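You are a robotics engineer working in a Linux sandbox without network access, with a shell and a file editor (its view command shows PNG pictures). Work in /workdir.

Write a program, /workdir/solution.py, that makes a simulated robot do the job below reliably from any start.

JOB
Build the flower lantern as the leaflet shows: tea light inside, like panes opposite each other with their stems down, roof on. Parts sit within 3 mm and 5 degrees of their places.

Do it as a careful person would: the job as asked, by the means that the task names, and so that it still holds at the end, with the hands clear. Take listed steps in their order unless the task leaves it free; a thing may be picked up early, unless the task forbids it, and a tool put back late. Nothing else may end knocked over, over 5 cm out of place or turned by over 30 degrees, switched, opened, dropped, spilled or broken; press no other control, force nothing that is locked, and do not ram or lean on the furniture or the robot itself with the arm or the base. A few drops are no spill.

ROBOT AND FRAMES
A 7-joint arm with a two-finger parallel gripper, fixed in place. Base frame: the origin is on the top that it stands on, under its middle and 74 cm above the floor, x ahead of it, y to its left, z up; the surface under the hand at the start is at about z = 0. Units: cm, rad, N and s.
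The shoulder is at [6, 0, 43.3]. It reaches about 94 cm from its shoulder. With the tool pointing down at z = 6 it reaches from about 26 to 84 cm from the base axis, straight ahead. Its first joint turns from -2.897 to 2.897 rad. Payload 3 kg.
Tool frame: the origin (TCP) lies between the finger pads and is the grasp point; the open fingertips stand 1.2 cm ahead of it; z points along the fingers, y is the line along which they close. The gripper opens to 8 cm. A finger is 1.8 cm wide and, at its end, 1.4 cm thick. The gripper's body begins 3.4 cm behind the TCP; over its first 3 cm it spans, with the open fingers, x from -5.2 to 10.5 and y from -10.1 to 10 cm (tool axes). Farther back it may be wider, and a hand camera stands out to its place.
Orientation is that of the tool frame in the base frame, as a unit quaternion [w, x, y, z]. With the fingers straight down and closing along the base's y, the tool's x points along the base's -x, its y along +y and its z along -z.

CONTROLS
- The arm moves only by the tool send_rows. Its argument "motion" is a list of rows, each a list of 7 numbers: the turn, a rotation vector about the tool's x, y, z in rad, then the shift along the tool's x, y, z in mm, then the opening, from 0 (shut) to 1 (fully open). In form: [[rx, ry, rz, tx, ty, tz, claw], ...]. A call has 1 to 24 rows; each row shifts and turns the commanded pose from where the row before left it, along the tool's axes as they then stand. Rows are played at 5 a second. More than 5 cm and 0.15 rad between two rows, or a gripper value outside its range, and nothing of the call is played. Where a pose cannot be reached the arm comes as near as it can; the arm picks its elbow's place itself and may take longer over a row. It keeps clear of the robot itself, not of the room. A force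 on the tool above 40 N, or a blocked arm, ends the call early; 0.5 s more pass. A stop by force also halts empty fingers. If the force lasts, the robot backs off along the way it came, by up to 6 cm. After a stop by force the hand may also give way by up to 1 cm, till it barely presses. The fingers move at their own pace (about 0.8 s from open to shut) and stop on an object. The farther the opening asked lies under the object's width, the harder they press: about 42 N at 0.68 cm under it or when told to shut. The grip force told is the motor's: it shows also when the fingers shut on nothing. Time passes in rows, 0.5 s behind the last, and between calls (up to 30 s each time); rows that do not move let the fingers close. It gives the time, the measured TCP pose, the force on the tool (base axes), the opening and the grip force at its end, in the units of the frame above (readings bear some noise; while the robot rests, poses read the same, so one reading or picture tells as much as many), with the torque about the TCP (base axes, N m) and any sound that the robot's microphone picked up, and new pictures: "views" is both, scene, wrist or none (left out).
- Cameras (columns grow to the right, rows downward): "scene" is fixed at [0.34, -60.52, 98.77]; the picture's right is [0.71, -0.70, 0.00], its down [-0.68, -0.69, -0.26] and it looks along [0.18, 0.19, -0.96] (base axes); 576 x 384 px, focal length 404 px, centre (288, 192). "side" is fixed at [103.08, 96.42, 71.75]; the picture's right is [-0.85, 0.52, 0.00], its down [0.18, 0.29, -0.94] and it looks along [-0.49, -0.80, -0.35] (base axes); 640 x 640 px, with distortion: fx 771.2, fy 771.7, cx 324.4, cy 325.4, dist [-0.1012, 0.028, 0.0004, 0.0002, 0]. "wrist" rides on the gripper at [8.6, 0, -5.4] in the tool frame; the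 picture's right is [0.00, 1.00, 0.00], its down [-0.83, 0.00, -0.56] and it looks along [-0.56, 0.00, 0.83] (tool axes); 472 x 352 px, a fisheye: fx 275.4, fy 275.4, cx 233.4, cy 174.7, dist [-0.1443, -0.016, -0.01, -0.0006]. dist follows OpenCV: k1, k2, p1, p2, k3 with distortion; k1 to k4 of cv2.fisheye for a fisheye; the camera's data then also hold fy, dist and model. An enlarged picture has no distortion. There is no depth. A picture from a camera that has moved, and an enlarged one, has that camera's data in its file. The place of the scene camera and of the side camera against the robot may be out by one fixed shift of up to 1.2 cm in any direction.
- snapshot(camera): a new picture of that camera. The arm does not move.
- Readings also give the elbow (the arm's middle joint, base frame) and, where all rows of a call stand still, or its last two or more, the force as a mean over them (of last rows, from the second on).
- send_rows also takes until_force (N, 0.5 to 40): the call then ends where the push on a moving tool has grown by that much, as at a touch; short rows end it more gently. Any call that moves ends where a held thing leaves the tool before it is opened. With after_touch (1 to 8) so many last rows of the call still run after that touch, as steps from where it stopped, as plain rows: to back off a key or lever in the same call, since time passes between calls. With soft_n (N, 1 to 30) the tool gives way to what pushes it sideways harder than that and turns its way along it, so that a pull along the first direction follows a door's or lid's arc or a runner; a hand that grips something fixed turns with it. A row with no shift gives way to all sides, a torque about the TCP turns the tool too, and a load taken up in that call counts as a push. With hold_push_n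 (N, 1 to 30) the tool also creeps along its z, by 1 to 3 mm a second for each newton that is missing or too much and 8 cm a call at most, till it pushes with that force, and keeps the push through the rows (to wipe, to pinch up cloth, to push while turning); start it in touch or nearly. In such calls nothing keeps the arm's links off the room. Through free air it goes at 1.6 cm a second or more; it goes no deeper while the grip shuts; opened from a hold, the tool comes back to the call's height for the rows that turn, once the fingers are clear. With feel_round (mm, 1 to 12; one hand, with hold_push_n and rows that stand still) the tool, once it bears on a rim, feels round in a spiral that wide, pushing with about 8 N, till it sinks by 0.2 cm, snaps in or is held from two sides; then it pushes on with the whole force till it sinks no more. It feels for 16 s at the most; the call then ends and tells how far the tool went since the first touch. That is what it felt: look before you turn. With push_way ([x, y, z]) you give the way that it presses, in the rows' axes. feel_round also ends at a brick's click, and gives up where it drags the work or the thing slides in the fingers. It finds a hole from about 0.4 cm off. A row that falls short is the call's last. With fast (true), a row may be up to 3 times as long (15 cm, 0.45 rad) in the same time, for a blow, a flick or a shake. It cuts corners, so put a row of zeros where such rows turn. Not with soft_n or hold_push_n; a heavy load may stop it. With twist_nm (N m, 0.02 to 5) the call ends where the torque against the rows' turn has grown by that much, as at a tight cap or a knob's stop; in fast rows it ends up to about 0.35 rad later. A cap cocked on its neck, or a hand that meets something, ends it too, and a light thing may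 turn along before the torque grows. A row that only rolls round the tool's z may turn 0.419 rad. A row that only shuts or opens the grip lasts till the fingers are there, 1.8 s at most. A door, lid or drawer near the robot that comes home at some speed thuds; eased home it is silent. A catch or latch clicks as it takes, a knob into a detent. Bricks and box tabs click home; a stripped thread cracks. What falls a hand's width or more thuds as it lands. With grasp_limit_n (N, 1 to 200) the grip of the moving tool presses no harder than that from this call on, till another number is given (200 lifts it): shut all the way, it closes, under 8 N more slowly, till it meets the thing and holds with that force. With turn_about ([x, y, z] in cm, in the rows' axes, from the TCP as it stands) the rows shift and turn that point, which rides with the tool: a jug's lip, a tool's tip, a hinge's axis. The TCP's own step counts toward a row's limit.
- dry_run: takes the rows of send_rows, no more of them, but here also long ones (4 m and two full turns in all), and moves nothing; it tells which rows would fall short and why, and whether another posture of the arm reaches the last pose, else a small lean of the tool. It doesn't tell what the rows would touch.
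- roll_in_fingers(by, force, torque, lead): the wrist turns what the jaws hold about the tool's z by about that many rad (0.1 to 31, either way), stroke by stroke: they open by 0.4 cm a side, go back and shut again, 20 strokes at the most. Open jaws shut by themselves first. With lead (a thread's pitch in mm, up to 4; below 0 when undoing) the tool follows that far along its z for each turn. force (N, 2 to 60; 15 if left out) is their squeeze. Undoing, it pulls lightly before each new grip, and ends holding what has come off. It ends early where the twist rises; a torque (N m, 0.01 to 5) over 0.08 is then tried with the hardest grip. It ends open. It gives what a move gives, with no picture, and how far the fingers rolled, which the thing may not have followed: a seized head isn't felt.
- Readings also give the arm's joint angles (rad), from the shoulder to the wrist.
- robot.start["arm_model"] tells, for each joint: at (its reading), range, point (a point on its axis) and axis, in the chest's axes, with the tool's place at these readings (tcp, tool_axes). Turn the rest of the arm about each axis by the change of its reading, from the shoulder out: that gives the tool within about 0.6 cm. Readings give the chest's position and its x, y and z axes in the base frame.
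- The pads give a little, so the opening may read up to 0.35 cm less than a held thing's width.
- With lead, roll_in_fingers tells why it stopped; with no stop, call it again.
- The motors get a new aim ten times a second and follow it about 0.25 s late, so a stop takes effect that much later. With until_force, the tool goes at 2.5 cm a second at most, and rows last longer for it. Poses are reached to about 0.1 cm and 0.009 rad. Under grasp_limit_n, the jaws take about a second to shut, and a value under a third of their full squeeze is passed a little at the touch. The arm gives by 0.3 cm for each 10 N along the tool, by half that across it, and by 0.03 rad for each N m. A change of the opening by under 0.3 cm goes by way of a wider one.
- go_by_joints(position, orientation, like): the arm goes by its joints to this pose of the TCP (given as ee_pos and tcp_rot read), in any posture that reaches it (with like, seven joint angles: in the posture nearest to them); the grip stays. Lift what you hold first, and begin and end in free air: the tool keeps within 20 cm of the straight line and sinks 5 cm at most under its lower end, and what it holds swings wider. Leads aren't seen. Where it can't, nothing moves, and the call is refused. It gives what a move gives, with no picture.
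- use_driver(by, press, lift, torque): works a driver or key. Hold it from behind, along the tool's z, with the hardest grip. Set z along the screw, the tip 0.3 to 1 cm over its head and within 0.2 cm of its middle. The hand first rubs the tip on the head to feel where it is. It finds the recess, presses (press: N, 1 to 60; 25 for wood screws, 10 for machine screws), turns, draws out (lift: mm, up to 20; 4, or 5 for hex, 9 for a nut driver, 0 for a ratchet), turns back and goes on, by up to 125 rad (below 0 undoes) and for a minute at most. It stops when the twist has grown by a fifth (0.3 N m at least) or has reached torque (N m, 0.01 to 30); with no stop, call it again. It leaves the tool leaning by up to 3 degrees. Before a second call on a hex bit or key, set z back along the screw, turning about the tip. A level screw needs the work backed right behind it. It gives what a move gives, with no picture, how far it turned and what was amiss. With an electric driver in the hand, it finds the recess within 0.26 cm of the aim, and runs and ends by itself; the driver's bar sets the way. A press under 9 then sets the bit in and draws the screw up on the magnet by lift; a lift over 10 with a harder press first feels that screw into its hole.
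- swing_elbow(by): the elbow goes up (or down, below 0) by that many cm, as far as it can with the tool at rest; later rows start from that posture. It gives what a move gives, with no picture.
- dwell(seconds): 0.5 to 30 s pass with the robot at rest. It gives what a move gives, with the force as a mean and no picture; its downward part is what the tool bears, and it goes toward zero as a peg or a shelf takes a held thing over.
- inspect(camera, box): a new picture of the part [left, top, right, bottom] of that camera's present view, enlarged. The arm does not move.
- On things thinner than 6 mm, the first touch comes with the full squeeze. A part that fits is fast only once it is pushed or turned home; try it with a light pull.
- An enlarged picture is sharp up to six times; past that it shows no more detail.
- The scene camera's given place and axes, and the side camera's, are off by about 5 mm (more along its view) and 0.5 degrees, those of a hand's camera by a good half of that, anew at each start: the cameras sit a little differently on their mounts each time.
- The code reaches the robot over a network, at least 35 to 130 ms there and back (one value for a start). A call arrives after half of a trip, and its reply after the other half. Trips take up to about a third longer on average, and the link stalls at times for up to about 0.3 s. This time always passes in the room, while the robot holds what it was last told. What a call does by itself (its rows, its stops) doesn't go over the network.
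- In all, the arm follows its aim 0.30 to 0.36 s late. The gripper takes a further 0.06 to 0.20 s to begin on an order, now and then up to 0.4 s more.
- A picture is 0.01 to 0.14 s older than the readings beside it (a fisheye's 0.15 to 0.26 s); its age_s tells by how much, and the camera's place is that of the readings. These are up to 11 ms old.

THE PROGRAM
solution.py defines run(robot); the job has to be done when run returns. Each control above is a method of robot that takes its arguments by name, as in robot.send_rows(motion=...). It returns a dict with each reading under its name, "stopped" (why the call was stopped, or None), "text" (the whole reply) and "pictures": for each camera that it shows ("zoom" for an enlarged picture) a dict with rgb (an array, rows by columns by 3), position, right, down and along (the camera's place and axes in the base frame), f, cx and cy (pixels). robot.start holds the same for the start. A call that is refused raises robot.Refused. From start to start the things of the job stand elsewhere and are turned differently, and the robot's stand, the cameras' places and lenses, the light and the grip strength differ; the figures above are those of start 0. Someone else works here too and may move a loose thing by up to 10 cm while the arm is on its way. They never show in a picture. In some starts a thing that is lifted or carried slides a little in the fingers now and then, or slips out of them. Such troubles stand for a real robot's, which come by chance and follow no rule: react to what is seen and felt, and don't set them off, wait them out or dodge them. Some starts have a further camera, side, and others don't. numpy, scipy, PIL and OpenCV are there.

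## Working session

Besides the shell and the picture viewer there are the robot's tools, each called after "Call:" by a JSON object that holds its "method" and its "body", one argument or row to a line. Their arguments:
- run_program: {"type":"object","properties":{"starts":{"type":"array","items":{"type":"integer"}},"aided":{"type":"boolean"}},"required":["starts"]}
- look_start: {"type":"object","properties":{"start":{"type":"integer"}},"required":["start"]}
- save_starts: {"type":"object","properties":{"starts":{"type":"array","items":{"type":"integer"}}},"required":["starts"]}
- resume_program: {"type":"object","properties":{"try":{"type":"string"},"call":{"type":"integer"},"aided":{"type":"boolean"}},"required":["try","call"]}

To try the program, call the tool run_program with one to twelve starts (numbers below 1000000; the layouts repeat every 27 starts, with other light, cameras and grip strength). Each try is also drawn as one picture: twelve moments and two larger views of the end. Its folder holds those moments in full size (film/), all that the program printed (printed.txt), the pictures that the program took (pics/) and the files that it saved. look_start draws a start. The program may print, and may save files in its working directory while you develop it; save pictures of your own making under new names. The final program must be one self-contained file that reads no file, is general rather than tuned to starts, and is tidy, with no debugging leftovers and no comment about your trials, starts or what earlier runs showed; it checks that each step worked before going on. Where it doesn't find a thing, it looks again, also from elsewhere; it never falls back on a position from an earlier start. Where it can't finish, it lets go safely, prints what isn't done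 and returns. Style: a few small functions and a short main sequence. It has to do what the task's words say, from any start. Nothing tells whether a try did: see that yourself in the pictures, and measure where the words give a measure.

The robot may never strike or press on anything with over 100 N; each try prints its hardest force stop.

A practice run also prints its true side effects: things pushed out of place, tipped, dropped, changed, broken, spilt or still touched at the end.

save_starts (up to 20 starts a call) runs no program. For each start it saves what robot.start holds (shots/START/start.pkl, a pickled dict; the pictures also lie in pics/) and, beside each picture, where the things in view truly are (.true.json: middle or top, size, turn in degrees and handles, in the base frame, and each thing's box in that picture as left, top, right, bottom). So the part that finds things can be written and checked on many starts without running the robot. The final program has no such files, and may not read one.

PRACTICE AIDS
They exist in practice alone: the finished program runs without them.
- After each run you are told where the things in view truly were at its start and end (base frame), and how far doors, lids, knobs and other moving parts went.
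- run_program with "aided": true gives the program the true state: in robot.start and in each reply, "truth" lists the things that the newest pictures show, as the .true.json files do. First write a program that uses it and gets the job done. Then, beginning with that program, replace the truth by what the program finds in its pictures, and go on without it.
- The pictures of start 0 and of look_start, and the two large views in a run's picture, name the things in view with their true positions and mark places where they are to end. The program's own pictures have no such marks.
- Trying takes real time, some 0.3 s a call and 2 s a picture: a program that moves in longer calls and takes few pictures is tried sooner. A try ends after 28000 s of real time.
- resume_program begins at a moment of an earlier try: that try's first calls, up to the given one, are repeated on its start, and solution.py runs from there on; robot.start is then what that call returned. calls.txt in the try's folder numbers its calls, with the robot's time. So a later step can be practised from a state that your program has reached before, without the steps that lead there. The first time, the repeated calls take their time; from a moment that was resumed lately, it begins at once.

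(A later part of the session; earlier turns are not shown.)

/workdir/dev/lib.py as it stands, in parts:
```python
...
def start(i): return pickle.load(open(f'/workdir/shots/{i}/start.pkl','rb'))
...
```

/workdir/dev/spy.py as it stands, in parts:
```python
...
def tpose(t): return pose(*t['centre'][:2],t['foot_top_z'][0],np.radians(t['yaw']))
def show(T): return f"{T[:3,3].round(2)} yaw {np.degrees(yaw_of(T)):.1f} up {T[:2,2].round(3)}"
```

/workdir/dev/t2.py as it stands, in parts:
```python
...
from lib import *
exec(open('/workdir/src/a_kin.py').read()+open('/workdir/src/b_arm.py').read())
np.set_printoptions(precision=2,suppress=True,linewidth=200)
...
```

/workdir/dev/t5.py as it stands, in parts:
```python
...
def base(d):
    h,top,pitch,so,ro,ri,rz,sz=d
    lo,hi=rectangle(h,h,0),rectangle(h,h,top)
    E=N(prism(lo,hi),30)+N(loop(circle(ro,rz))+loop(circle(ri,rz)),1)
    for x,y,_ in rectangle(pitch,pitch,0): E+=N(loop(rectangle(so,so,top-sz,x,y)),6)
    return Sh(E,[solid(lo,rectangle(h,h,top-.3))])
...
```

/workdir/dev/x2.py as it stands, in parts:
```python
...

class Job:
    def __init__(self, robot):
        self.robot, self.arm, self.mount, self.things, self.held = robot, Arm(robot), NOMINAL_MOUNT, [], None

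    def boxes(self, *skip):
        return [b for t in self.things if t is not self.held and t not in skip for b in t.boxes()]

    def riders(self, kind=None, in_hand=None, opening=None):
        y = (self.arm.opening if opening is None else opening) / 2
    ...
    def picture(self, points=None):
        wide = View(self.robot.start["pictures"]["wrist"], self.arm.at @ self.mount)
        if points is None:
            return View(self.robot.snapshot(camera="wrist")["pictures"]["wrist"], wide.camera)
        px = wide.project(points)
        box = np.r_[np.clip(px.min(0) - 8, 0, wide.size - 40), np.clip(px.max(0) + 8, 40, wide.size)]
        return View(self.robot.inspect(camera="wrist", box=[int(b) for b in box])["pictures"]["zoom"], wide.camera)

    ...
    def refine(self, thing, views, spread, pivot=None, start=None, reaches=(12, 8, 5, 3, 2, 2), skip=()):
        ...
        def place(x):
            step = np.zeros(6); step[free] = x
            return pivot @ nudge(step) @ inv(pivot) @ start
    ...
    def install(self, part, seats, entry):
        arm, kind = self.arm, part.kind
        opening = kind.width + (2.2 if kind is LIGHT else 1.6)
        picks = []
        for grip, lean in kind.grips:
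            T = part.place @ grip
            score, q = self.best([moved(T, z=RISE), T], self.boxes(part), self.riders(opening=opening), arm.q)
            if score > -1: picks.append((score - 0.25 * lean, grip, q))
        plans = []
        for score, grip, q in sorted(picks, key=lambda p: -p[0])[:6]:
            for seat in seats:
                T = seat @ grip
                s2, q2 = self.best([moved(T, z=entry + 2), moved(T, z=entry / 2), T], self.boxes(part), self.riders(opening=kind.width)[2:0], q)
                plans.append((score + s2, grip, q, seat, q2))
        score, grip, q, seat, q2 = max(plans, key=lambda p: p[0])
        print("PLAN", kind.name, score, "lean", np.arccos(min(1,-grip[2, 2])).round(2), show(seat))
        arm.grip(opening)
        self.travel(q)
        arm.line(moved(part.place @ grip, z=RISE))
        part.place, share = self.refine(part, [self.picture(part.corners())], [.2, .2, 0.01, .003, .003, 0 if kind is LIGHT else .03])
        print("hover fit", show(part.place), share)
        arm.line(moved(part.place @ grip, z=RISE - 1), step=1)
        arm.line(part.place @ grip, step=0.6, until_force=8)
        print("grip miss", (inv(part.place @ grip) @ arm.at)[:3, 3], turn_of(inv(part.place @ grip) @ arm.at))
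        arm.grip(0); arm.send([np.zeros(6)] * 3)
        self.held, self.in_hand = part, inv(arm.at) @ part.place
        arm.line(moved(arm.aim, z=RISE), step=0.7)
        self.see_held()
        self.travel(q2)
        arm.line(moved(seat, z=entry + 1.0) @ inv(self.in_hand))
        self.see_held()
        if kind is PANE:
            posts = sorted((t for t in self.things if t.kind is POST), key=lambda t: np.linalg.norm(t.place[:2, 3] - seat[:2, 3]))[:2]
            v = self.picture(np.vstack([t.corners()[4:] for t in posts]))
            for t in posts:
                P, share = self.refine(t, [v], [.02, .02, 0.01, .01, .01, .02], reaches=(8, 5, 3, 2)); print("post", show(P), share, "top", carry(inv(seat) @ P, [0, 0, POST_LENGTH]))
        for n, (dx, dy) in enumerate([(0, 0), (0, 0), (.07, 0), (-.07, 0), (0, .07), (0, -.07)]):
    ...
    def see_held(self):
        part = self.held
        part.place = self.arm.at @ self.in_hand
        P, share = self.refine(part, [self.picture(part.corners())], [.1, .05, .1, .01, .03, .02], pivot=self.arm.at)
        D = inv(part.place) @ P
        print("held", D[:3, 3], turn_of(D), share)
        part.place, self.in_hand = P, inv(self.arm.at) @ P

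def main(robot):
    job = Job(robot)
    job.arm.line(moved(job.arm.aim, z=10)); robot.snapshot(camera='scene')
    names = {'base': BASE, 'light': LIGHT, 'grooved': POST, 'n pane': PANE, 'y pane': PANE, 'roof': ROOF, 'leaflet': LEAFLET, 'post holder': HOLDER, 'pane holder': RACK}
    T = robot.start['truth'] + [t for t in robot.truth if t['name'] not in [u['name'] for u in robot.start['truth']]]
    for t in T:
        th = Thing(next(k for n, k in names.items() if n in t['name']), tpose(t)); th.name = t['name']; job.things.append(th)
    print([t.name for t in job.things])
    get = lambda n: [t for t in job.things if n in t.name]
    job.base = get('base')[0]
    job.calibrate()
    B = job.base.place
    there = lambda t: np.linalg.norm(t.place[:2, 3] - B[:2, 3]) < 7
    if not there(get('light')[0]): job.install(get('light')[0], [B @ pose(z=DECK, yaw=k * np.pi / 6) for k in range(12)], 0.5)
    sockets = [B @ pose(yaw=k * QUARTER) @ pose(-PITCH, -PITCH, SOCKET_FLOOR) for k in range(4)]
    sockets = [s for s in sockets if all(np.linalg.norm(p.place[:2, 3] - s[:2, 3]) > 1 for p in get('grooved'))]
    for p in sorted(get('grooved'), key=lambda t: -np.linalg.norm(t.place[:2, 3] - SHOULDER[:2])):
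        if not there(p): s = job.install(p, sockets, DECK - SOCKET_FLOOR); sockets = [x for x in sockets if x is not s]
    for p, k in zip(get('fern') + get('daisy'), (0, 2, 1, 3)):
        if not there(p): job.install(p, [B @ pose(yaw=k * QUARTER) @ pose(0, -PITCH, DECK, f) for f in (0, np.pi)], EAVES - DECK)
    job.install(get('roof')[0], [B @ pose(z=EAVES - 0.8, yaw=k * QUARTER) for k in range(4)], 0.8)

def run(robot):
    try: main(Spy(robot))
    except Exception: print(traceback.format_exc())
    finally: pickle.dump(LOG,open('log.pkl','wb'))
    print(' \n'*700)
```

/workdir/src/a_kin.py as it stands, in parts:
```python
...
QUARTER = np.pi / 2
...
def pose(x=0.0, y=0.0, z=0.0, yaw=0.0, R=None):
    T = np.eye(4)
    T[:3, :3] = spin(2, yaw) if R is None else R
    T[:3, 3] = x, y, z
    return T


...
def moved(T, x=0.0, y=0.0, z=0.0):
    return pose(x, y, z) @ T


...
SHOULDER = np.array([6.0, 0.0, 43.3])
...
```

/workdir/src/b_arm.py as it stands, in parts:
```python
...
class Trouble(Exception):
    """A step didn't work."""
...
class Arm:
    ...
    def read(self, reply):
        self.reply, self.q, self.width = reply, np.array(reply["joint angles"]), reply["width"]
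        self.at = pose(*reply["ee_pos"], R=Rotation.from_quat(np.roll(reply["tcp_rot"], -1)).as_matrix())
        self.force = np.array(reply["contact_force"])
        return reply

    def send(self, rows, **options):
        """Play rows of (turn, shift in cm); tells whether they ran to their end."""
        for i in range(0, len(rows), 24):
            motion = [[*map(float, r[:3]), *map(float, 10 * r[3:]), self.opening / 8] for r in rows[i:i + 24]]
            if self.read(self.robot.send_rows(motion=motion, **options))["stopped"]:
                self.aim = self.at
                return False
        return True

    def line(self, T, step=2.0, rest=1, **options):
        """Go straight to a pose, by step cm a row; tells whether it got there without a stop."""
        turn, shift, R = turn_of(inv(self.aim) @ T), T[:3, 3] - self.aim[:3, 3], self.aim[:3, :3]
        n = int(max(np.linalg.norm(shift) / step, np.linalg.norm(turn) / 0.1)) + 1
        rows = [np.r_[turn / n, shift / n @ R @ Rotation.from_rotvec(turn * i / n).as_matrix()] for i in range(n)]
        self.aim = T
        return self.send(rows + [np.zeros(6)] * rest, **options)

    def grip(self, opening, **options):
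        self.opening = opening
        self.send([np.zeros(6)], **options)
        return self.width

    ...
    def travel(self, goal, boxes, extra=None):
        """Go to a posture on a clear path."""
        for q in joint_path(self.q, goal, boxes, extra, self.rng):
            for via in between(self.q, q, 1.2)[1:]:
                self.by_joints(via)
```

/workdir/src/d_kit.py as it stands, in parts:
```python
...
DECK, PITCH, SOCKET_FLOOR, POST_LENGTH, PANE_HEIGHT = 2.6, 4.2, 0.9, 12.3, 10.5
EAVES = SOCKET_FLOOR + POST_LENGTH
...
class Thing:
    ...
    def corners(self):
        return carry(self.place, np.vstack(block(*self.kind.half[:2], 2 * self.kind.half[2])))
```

Call:
{"method": "resume_program", "body": {
  "try": "007_start0",
  "call": 96,
  "aided": true
}}

```text
start 0: the program ran to its end; ended at 442 s after 223 calls; force stops 0; side effects: none; picture: runs/010_start0/film.png
truly, at the start (base frame, cm): slate lantern base middle [20.1, -41.1, 1.6], turned -77.0 degrees; battery tea light middle [33.1, -41.4, 1.9], turned 162.0 degrees; grooved post middle [24.5, -19.2, 7.2], turned -100.0 degrees; grooved post middle [30.4, -20.3, 7.2], turned -10.0 degrees; grooved post middle [23.4, -25.1, 7.2], turned -10.0 degrees; grooved post middle [29.3, -26.2, 7.2], turned 80.0 degrees; fern pane middle [22.0, -65.1, 6.1], turned -76.0 degrees; daisy pane middle [26.3, -64.0, 6.1], turned -76.0 degrees; fern pane middle [30.5, -62.9, 6.1], turned -76.0 degrees; daisy pane middle [34.8, -61.8, 6.1], turned -76.0 degrees; lantern roof middle [25.3, -3.8, 2.8], turned -67.0 degrees; lantern leaflet middle [54.0, -40.2, 13.3], turned -84.0 degrees; post holder middle [26.9, -22.7, 1.5], turned -100.0 degrees
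truly, at the end (base frame, cm): slate lantern base middle [20.1, -41.1, 1.6], turned -77.0 degrees; battery tea light middle [20.2, -41.1, 4.5], turned 163.0 degrees; grooved post middle [17.0, -46.1, 7.1], turned 13.0 degrees; grooved post middle [15.1, -38.0, 7.1], turned -77.0 degrees; grooved post middle [23.3, -36.1, 7.1], turned -167.0 degrees; grooved post middle [25.2, -44.3, 7.1], turned 103.0 degrees; fern pane middle [16.0, -42.0, 7.9], turned -77.0 degrees; daisy pane middle [21.2, -45.2, 7.9], turned -167.0 degrees; fern pane middle [24.3, -40.2, 7.9], turned -77.0 degrees; daisy pane middle [19.2, -37.0, 7.9], turned -168.0 degrees; lantern roof middle [20.1, -41.2, 15.1], turned -167.0 degrees; post holder middle [26.9, -22.7, 1.5], turned -100.0 degrees; pane holder middle [28.4, -63.5, 1.5], turned -76.0 degrees; lantern leaflet middle [54.0, -40.2, 13.3], turned -84.0 degrees
-40.94, 18.85] F [ 0.7  0.5 -1.6] T [-0.01, -0.01, -0.01] w 2.49 41.8  
held [ 0.027  0.056 -0.019] [ 0.006 -0.003  0.002] 0.7413836121559143
   214 send 431.8 [20.19, -40.99, 18.2] F [ 0.1  0.3 -1.8] T [0.01, 0.0, 0.02] w 2.49 41.7  
miss [-0.089 -0.062 -0.066] [-0.001  0.002  0.005]
   215 send 432.9 [20.12, -41.05, 18.14] F [-0.1 -0.5 -1.6] T [-0.02, 0.01, -0.02] w 2.49 42.2  
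miss [-0.019 -0.002 -0.006] [-0.001  0.002  0.005]
   216 send 435.8 [20.09, -41.06, 17.28] F [ 0.2  0.4 -1.8] T [-0.01, 0.03, -0.02] w 2.49 41.8  
entry True [0.01 0.01 0.25] yaw 0.3 up [0.002 0.001]
deep [0.01 0.01 0.25] yaw 0.3 up [0.002 0.001]
   217 send 437.9 [20.09, -41.06, 16.89] F [1.1 0.8 0.3] T [-0.02, 0.02, -0.02] w 2.49 42.0 stopped in row 8: the force on the tool changed by as much a 
end [ 0.04  0.02 -0.14] yaw 0.2 up [-0.004 -0.001]
   219 send 439.7 [20.01, -41.14, 16.89] F [-0.1 -0.   0.1] T [-0.02, 0.01, -0.05] w 3.68 0.1  
   220 send 441.6 [20.02, -40.99, 21.3] F [0.1 0.8 0.6] T [0.0, 0.03, -0.01] w 3.68 0.1  
RESULT roof [ 0.04  0.02 -0.15] yaw 0.1 up [ 0.001 -0.002] 0.707647442817688
```

```bash
cd /workdir; awk '/PLAN pane/{f=1} f' runs/010*/printed.txt | grep -v '^ *$' | cut -c1-150 | grep -v go_b | sed -n '1,50p'; echo ......;  awk '/PLAN pane/{f=1} f' runs/010*/printed.txt | grep -E '^(entry|deep|end|RESULT|post|held|hover)' | cut -c1-150 | tail -42
```

```text
PLAN pane 0.26817275024974185 lean 0.0 [ 16.04 -42.05   2.6 ] yaw -77.1 up [0. 0.]
   71 send 229.7 [16.97, -46.13, 16.6] F [-0.2 -0.3 -0.1] T [0.0, 0.01, -0.01] w 2.01 0.1  
   73 send 232.9 [22.01, -65.09, 13.94] F [ 0.2 -0.2 -0. ] T [0.0, -0.03, -0.04] w 2.01 0.1  
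hover fit [ 21.98 -65.1    0.8 ] yaw -75.6 up [0. 0.] 0.9393635392189026
   75 send 234.4 [21.93, -65.02, 12.93] F [ 0.2 -0.3  0.4] T [0.01, 0.03, -0.01] w 2.01 0.0  
   76 send 236.2 [22.04, -65.1, 10.48] F [ 0.3 -0.2  0.7] T [-0.01, -0.02, 0.01] w 2.01 0.0  
grip miss [ 0.016 -0.057 -0.08 ] [-0.001 -0.002  0.005]
   77 send 237.5 [22.04, -65.1, 10.47] F [ 0.   0.1 -0. ] T [-0.01, 0.02, 0.03] w 0.35 41.9  
   78 send 238.8 [22.04, -65.1, 10.47] F [-0.3  0.  -0.1] T [0.0, 0.02, -0.02] w 0.35 42.0  
   79 send 240.9 [22.0, -65.11, 13.8] F [-0.3  0.3 -0.9] T [-0.01, 0.01, -0.02] w 0.35 42.5  
held [0.049 0.014 0.055] [-0.001 -0.006  0.005] 0.7530550956726074
   83 send 247.9 [16.05, -42.07, 23.8] F [-0.7  0.1 -0.7] T [0.0, 0.0, 0.0] w 0.35 41.8  
held [-0.022  0.015 -0.009] [ 0.001 -0.    -0.001] 0.8410879373550415
post [ 16.97 -46.15   0.97] yaw 12.9 up [ 0.    -0.002] 0.8048449754714966 top [ 4.233 -0.014 10.665]
post [ 15.1 -37.9   0.9] yaw -77.1 up [-0.002 -0.004] 0.9016530513763428 top [-4.201 -0.025 10.6  ]
   86 send 249.4 [16.0, -42.17, 23.16] F [-0.2 -0.1 -1. ] T [0.01, 0.01, 0.01] w 0.35 41.9  
miss [ 0.05   0.057 -0.036] [0.003 0.002 0.001]
   87 send 250.7 [16.1, -42.1, 23.14] F [ 0.4  0.  -0.4] T [-0.01, -0.01, 0.01] w 0.35 42.4  
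miss [-0.05  -0.013 -0.016] [0.003 0.002 0.001]
   88 send 251.8 [16.09, -42.11, 23.14] F [ 0.1  0.5 -1.4] T [-0.03, -0.01, -0.04] w 0.35 41.9  
miss [-0.04  -0.003 -0.016] [0.003 0.002 0.001]
   89 send 252.9 [16.09, -42.11, 23.14] F [-0.4 -0.8 -0.6] T [-0.01, -0.01, 0.0] w 0.35 41.4  
miss [-0.04  -0.003 -0.016] [0.003 0.002 0.001]
   90 send 254.0 [16.01, -42.04, 23.12] F [-0.1  0.5 -0.5] T [0.0, -0.05, 0.0] w 0.35 41.3  
miss [ 0.04  -0.073  0.004] [0.003 0.002 0.001]
   91 send 255.1 [16.03, -42.16, 23.05] F [-0.4  0.3 -0.3] T [-0.02, 0.01, 0.02] w 0.35 42.2  
   92 send 258.0 [16.04, -42.15, 22.27] F [ 0.   0.1 -0.8] T [0.0, -0.02, -0.02] w 0.35 42.0  
entry True [ 0.03 -0.02 10.05] yaw 0.1 up [ 0.002 -0.003]
   93 send 263.1 [16.03, -42.09, 12.68] F [ 0.   0.2 -0.6] T [0.0, 0.01, -0.01] w 0.35 41.9  
deep [-0.03 -0.01  0.46] yaw 0.1 up [ 0.002 -0.003]
   94 send 264.9 [15.98, -42.06, 12.28] F [ 0.4 -0.4  0.1] T [-0.02, 0.01, 0.03] w 0.35 42.7 stopped in row 6: the force on the tool changed by as muc
end [-0.04 -0.06  0.06] yaw 0.1 up [-0.001 -0.003]
   96 send 266.0 [15.98, -42.06, 12.27] F [ 0.2  0.2 -0.1] T [0.0, 0.01, 0.01] w 1.59 0.1  
   97 send 267.9 [16.01, -42.04, 16.82] F [ 0.  -0.3  0.6] T [-0.01, 0.01, -0.01] w 1.59 0.0  
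RESULT pane [-0.   -0.02  0.14] yaw -0.0 up [ 0.001 -0.008] 0.9732717871665955
PLAN pane 0.25268617557395834 lean 0.0 [ 24.23 -40.17   2.6 ] yaw -77.1 up [0. 0.]
   99 send 269.8 [16.01, -42.04, 16.81] F [-0.   0.3 -0.1] T [0.01, 0.02, 0.01] w 1.99 0.0  
   102 send 276.1 [30.46, -62.89, 13.87] F [ 0.   0.  -0.1] T [-0.02, 0.0, 0.02] w 1.99 0.0  
hover fit [ 30.5  -62.92   0.8 ] yaw -75.8 up [-0.001 -0.   ] 0.9786105751991272
   104 send 277.5 [30.56, -62.97, 12.92] F [-0.8  0.9 -0.7] T [0.0, -0.02, 0.02] w 1.99 0.1  
   105 send 279.4 [30.44, -62.92, 10.49] F [-0.6  0.7 -1.3] T [-0.02, -0.03, 0.01] w 1.99 0.1  
grip miss [-0.018  0.049 -0.09 ] [0.003 0.002 0.004]
   106 send 280.7 [30.44, -62.92, 10.49] F [0.1 0.1 0.2] T [0.01, -0.04, 0.0] w 0.38 41.9  
   107 send 282.0 [30.44, -62.92, 10.49] F [ 0.2 -0.2  0.4] T [0.01, 0.0, 0.02] w 0.38 42.9  
   108 send 284.0 [30.56, -62.92, 13.97] F [ 0.9 -0.7 -0.6] T [0.0, 0.0, 0.01] w 0.38 41.8  
held [ 0.004 -0.022  0.035] [ 0.004 -0.003 -0.006] 0.8517390489578247
   112 send 289.1 [24.31, -40.19, 23.86] F [-0.5 -0.5 -0.7] T [-0.02, -0.03, 0.01] w 0.38 42.1  
held [-0.038 -0.005  0.   ] [0.    0.005 0.002] 0.7518085837364197
post [ 25.2 -44.2   0.9] yaw 102.9 up [ 0.    -0.007] 0.6839594841003418 top [ 4.23   0.031 10.6  ]
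post [ 23.31 -36.09   0.98] yaw -167.1 up [ 0.001 -0.007] 0.8146103024482727 top [-4.1    0.008 10.682]
......
post [ 16.97 -46.15   0.97] yaw 12.9 up [ 0.    -0.002] 0.8048449754714966 top [ 4.233 -0.014 10.665]
post [ 15.1 -37.9   0.9] yaw -77.1 up [-0.002 -0.004] 0.9016530513763428 top [-4.201 -0.025 10.6  ]
entry True [ 0.03 -0.02 10.05] yaw 0.1 up [ 0.002 -0.003]
deep [-0.03 -0.01  0.46] yaw 0.1 up [ 0.002 -0.003]
end [-0.04 -0.06  0.06] yaw 0.1 up [-0.001 -0.003]
RESULT pane [-0.   -0.02  0.14] yaw -0.0 up [ 0.001 -0.008] 0.9732717871665955
hover fit [ 30.5  -62.92   0.8 ] yaw -75.8 up [-0.001 -0.   ] 0.9786105751991272
held [ 0.004 -0.022  0.035] [ 0.004 -0.003 -0.006] 0.8517390489578247
held [-0.038 -0.005  0.   ] [0.    0.005 0.002] 0.7518085837364197
post [ 25.2 -44.2   0.9] yaw 102.9 up [ 0.    -0.007] 0.6839594841003418 top [ 4.23   0.031 10.6  ]
post [ 23.31 -36.09   0.98] yaw -167.1 up [ 0.001 -0.007] 0.8146103024482727 top [-4.1    0.008 10.682]
entry True [-0.04  0.04  9.98] yaw 0.1 up [ 0.002 -0.003]
deep [0.   0.02 0.55] yaw 0.1 up [ 0.002 -0.003]
end [0.03 0.04 0.04] yaw 0.1 up [-0.     0.001]
RESULT pane [-0.    0.    0.01] yaw -0.0 up [-0.  0.] 0.8523582816123962
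hover fit [ 26.24 -64.     0.8 ] yaw -75.7 up [-0. -0.] 0.9368609189987183
held [ 0.035 -0.055  0.034] [-0.008 -0.004  0.003] 0.8394480347633362
held [-0.007  0.033  0.   ] [ 0.006 -0.001  0.008] 0.8032779693603516
post [ 16.97 -46.15   0.96] yaw 13.0 up [-0.003  0.002] 0.7001069188117981 top [ 4.248 -0.021 10.665]
post [ 25.2 -44.2   0.9] yaw 103.1 up [-0.003 -0.002] 0.6948561072349548 top [-4.205 -0.036 10.6  ]
entry True [-0.04  0.02  9.95] yaw 0.2 up [-0.004 -0.004]
deep [-0.06 -0.06  0.51] yaw 0.2 up [-0.004 -0.004]
end [-0.08 -0.    0.03] yaw 0.4 up [-0.006  0.001]
RESULT pane [0.   0.01 0.07] yaw -0.5 up [0. 0.] 0.9916837215423584
hover fit [ 34.78 -61.84   0.8 ] yaw -75.7 up [-0.001 -0.   ] 0.880114734172821
held [ 0.018 -0.052  0.024] [-0.005 -0.005 -0.004] 0.9321311712265015
held [ 0.012 -0.033  0.005] [-0.    -0.003  0.012] 0.8081839084625244
post [ 15.1 -37.9   0.9] yaw -77.0 up [-0.004 -0.002] 0.7604622840881348 top [ 4.247 -0.04  10.6  ]
post [ 23.3  -36.09   0.98] yaw -167.3 up [-0.005 -0.   ] 0.7885279655456543 top [-4.149  0.006 10.682]
entry False [-0.02  0.05 10.59] yaw -0.0 up [ 0.006 -0.001]
entry False [ 0.04  0.1  10.65] yaw -0.0 up [-0.004  0.002]
entry True [ 0.11 -0.01 10.01] yaw -0.0 up [-0.006  0.002]
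deep [-0.   -0.07  0.34] yaw -0.0 up [-0.006  0.002]
end [ 0.06 -0.04  0.05] yaw -0.0 up [-0.006  0.002]
RESULT pane [-0.01  0.    0.18] yaw -0.7 up [0.002 0.001] 0.9559596180915833
hover fit [25.24 -3.87 -0.  ] yaw -67.4 up [-0. -0.] 0.8121120929718018
held [ 0.05  -0.057 -0.014] [-0.005 -0.005 -0.001] 0.918770968914032
held [ 0.027  0.056 -0.019] [ 0.006 -0.003  0.002] 0.7413836121559143
entry True [0.01 0.01 0.25] yaw 0.3 up [0.002 0.001]
deep [0.01 0.01 0.25] yaw 0.3 up [0.002 0.001]
end [ 0.04  0.02 -0.14] yaw 0.2 up [-0.004 -0.001]
RESULT roof [ 0.04  0.02 -0.15] yaw 0.1 up [ 0.001 -0.002] 0.707647442817688
```

View /workdir/runs/010_start0/film.png

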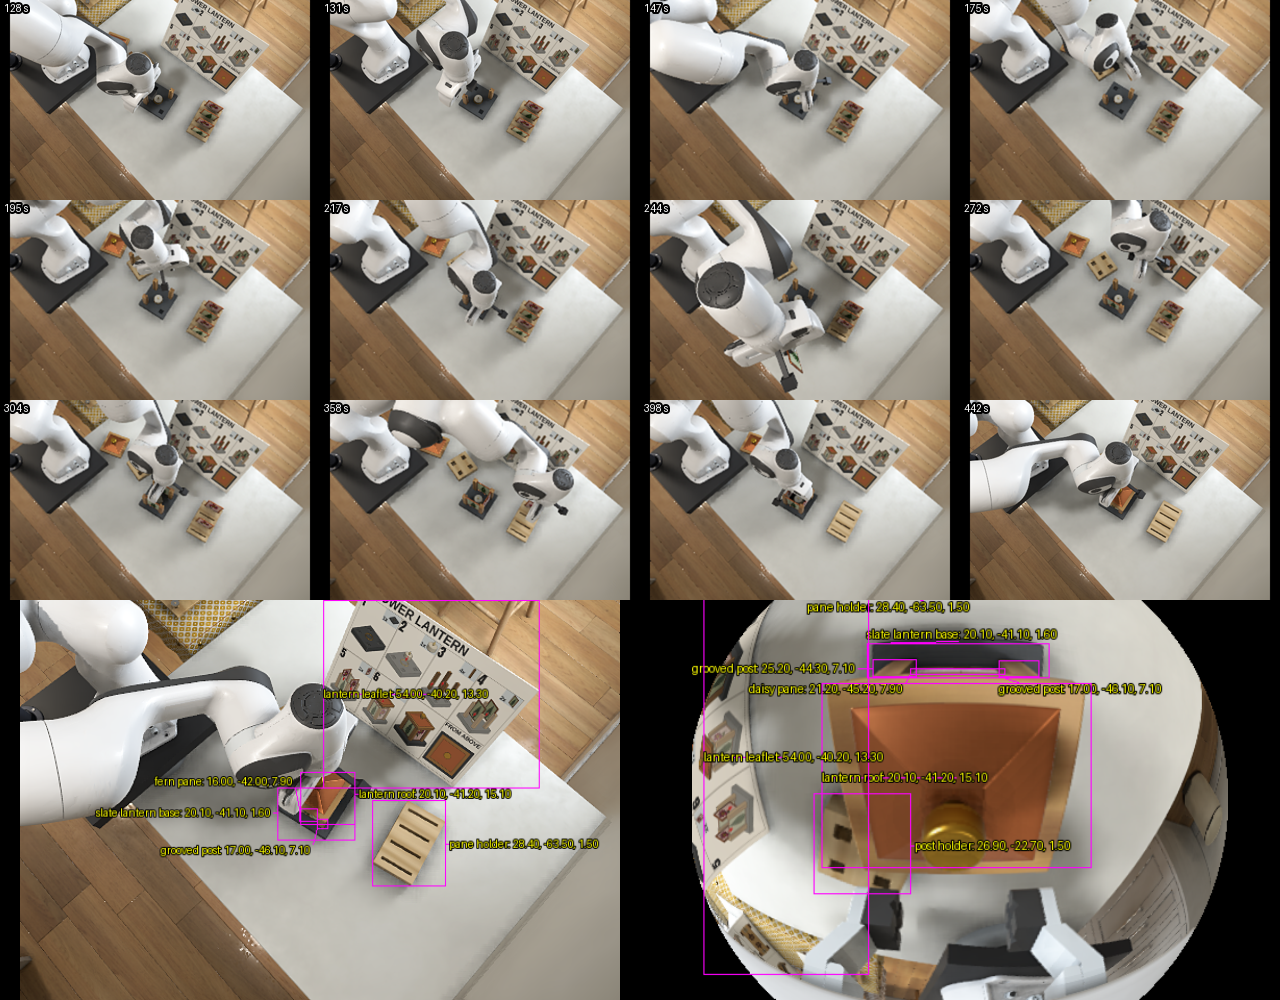

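```bash
cd /workdir && python3 - <<'EOF'
s=open('dev/x2.py').read()
s=s.replace('''        part.place, share = self.refine(part, [self.picture(part.corners())], [.2, .2, 0.01''','''        if self.sync(): arm.line(moved(arm.aim, z=3)); raise Again()
        part.place, share = self.refine(part, [self.picture(part.corners())], [.2, .2, 0.01''')
s=s.replace("class Job:",'''class Again(Exception): pass
class Job:
    def sync(self):
        self.robot.snapshot(camera='wrist'); T = list(self.robot.truth); self.robot.snapshot(camera='scene'); changed = False
        for t in T + self.robot.truth:
            same = [u for u in self.things if u.name == t['name']]
            if not same: continue
            u = min(same, key=lambda u: np.linalg.norm(u.place[:2, 3] - t['centre'][:2]))
            if u is not self.held and np.linalg.norm(u.place[:2, 3] - t['centre'][:2]) > 0.6:
                print('EVENT moved', t['name'], show(u.place), '->', t); u.place = tpose(t); changed = True
        return changed
''')
s=s.replace("        self.see_held()\n        self.travel(q2)","        self.see_held()\n        self.travel(q2)")
s=s.replace("        part.place = self.arm.at @ self.in_hand\n","        part.place = self.arm.at @ self.in_hand\n        if self.arm.width < 0.15: raise Trouble('lost')\n")
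a=s.index("    B = job.base.place")
b=s.index("def run(robot)")
s=s[:a]+'''    def put(p, seats, entry):
        for _ in range(3):
            try: return job.install(p, [job.base.place @ s for s in seats], entry)
            except Again: pass
            except Trouble as e:
                print('EVENT trouble', p.name, e); robot.dwell(seconds=1); robot.snapshot(camera='wrist'); robot.snapshot(camera='scene')
                print('EVENT now', [t for t in robot.truth if t['name'] == p.name])
                job.held = None; job.arm.grip(4); job.arm.line(moved(job.arm.aim, z=4)); job.sync(); return
    put(get('light')[0], [pose(z=DECK, yaw=k * np.pi / 6) for k in range(12)], 0.5)
    sockets = [pose(yaw=k * QUARTER) @ pose(-PITCH, -PITCH, SOCKET_FLOOR) for k in range(4)]
    for p in sorted(get('grooved'), key=lambda t: -np.linalg.norm(t.place[:2, 3] - SHOULDER[:2])):
        put(p, sockets, DECK - SOCKET_FLOOR)
        sockets = [s for s in sockets if np.linalg.norm(p.place[:2, 3] - (job.base.place @ s)[:2, 3]) > 1]
    if sockets: return
    for p, k in zip(get('fern') + get('daisy'), (0, 2, 1, 3)):
        put(p, [pose(yaw=k * QUARTER) @ pose(0, -PITCH, DECK, f) for f in (0, np.pi)], EAVES - DECK)
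    put(get('roof')[0], [pose(z=EAVES - 0.95, yaw=k * QUARTER) for k in range(4)], 0.95)

'''+s[b:]
s=s.replace("if score > -1: picks.append","if score > -1: picks.append")
s=s.replace("        score, grip, q, seat, q2 = max(plans","        if not plans or max(p[0] for p in plans) < -3: raise Trouble('no plan')\n        score, grip, q, seat, q2 = max(plans")
s=s.replace("    job.arm.line(moved(job.arm.aim, z=10)); robot.snapshot(camera='scene')\n","    job.arm.line(moved(job.arm.aim, z=10)); robot.snapshot(camera='scene'); extra = list(robot.truth)\n    try: robot.snapshot(camera='side')\n    except robot.Refused: pass\n    extra += [t for t in robot.truth if t not in extra]\n")
s=s.replace("    T = robot.start['truth'] + [t for t in robot.truth if t['name'] not in [u['name'] for u in robot.start['truth']]]\n","    T = []\n    for t in robot.start['truth'] + extra:\n        if not any(u['name'] == t['name'] and u['centre'] == t['centre'] for u in T): T.append(t)\n")
open('dev/x2.py','w').write(s)
s=open('src/b_arm.py').read()
s=s.replace('''            if self.read(self.robot.send_rows(motion=motion, **options))["stopped"]:''','''            reply = self.read(self.robot.send_rows(motion=motion, **options))
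            if reply["stopped"] or "out of reach" in reply["text"]:''')
open('src/b_arm.py','w').write(s)
EOF
cat src/a_kin.py src/b_arm.py src/c_see.py src/d_kit.py dev/spy.py dev/x2.py > solution.py
```

```text
(no output)
```

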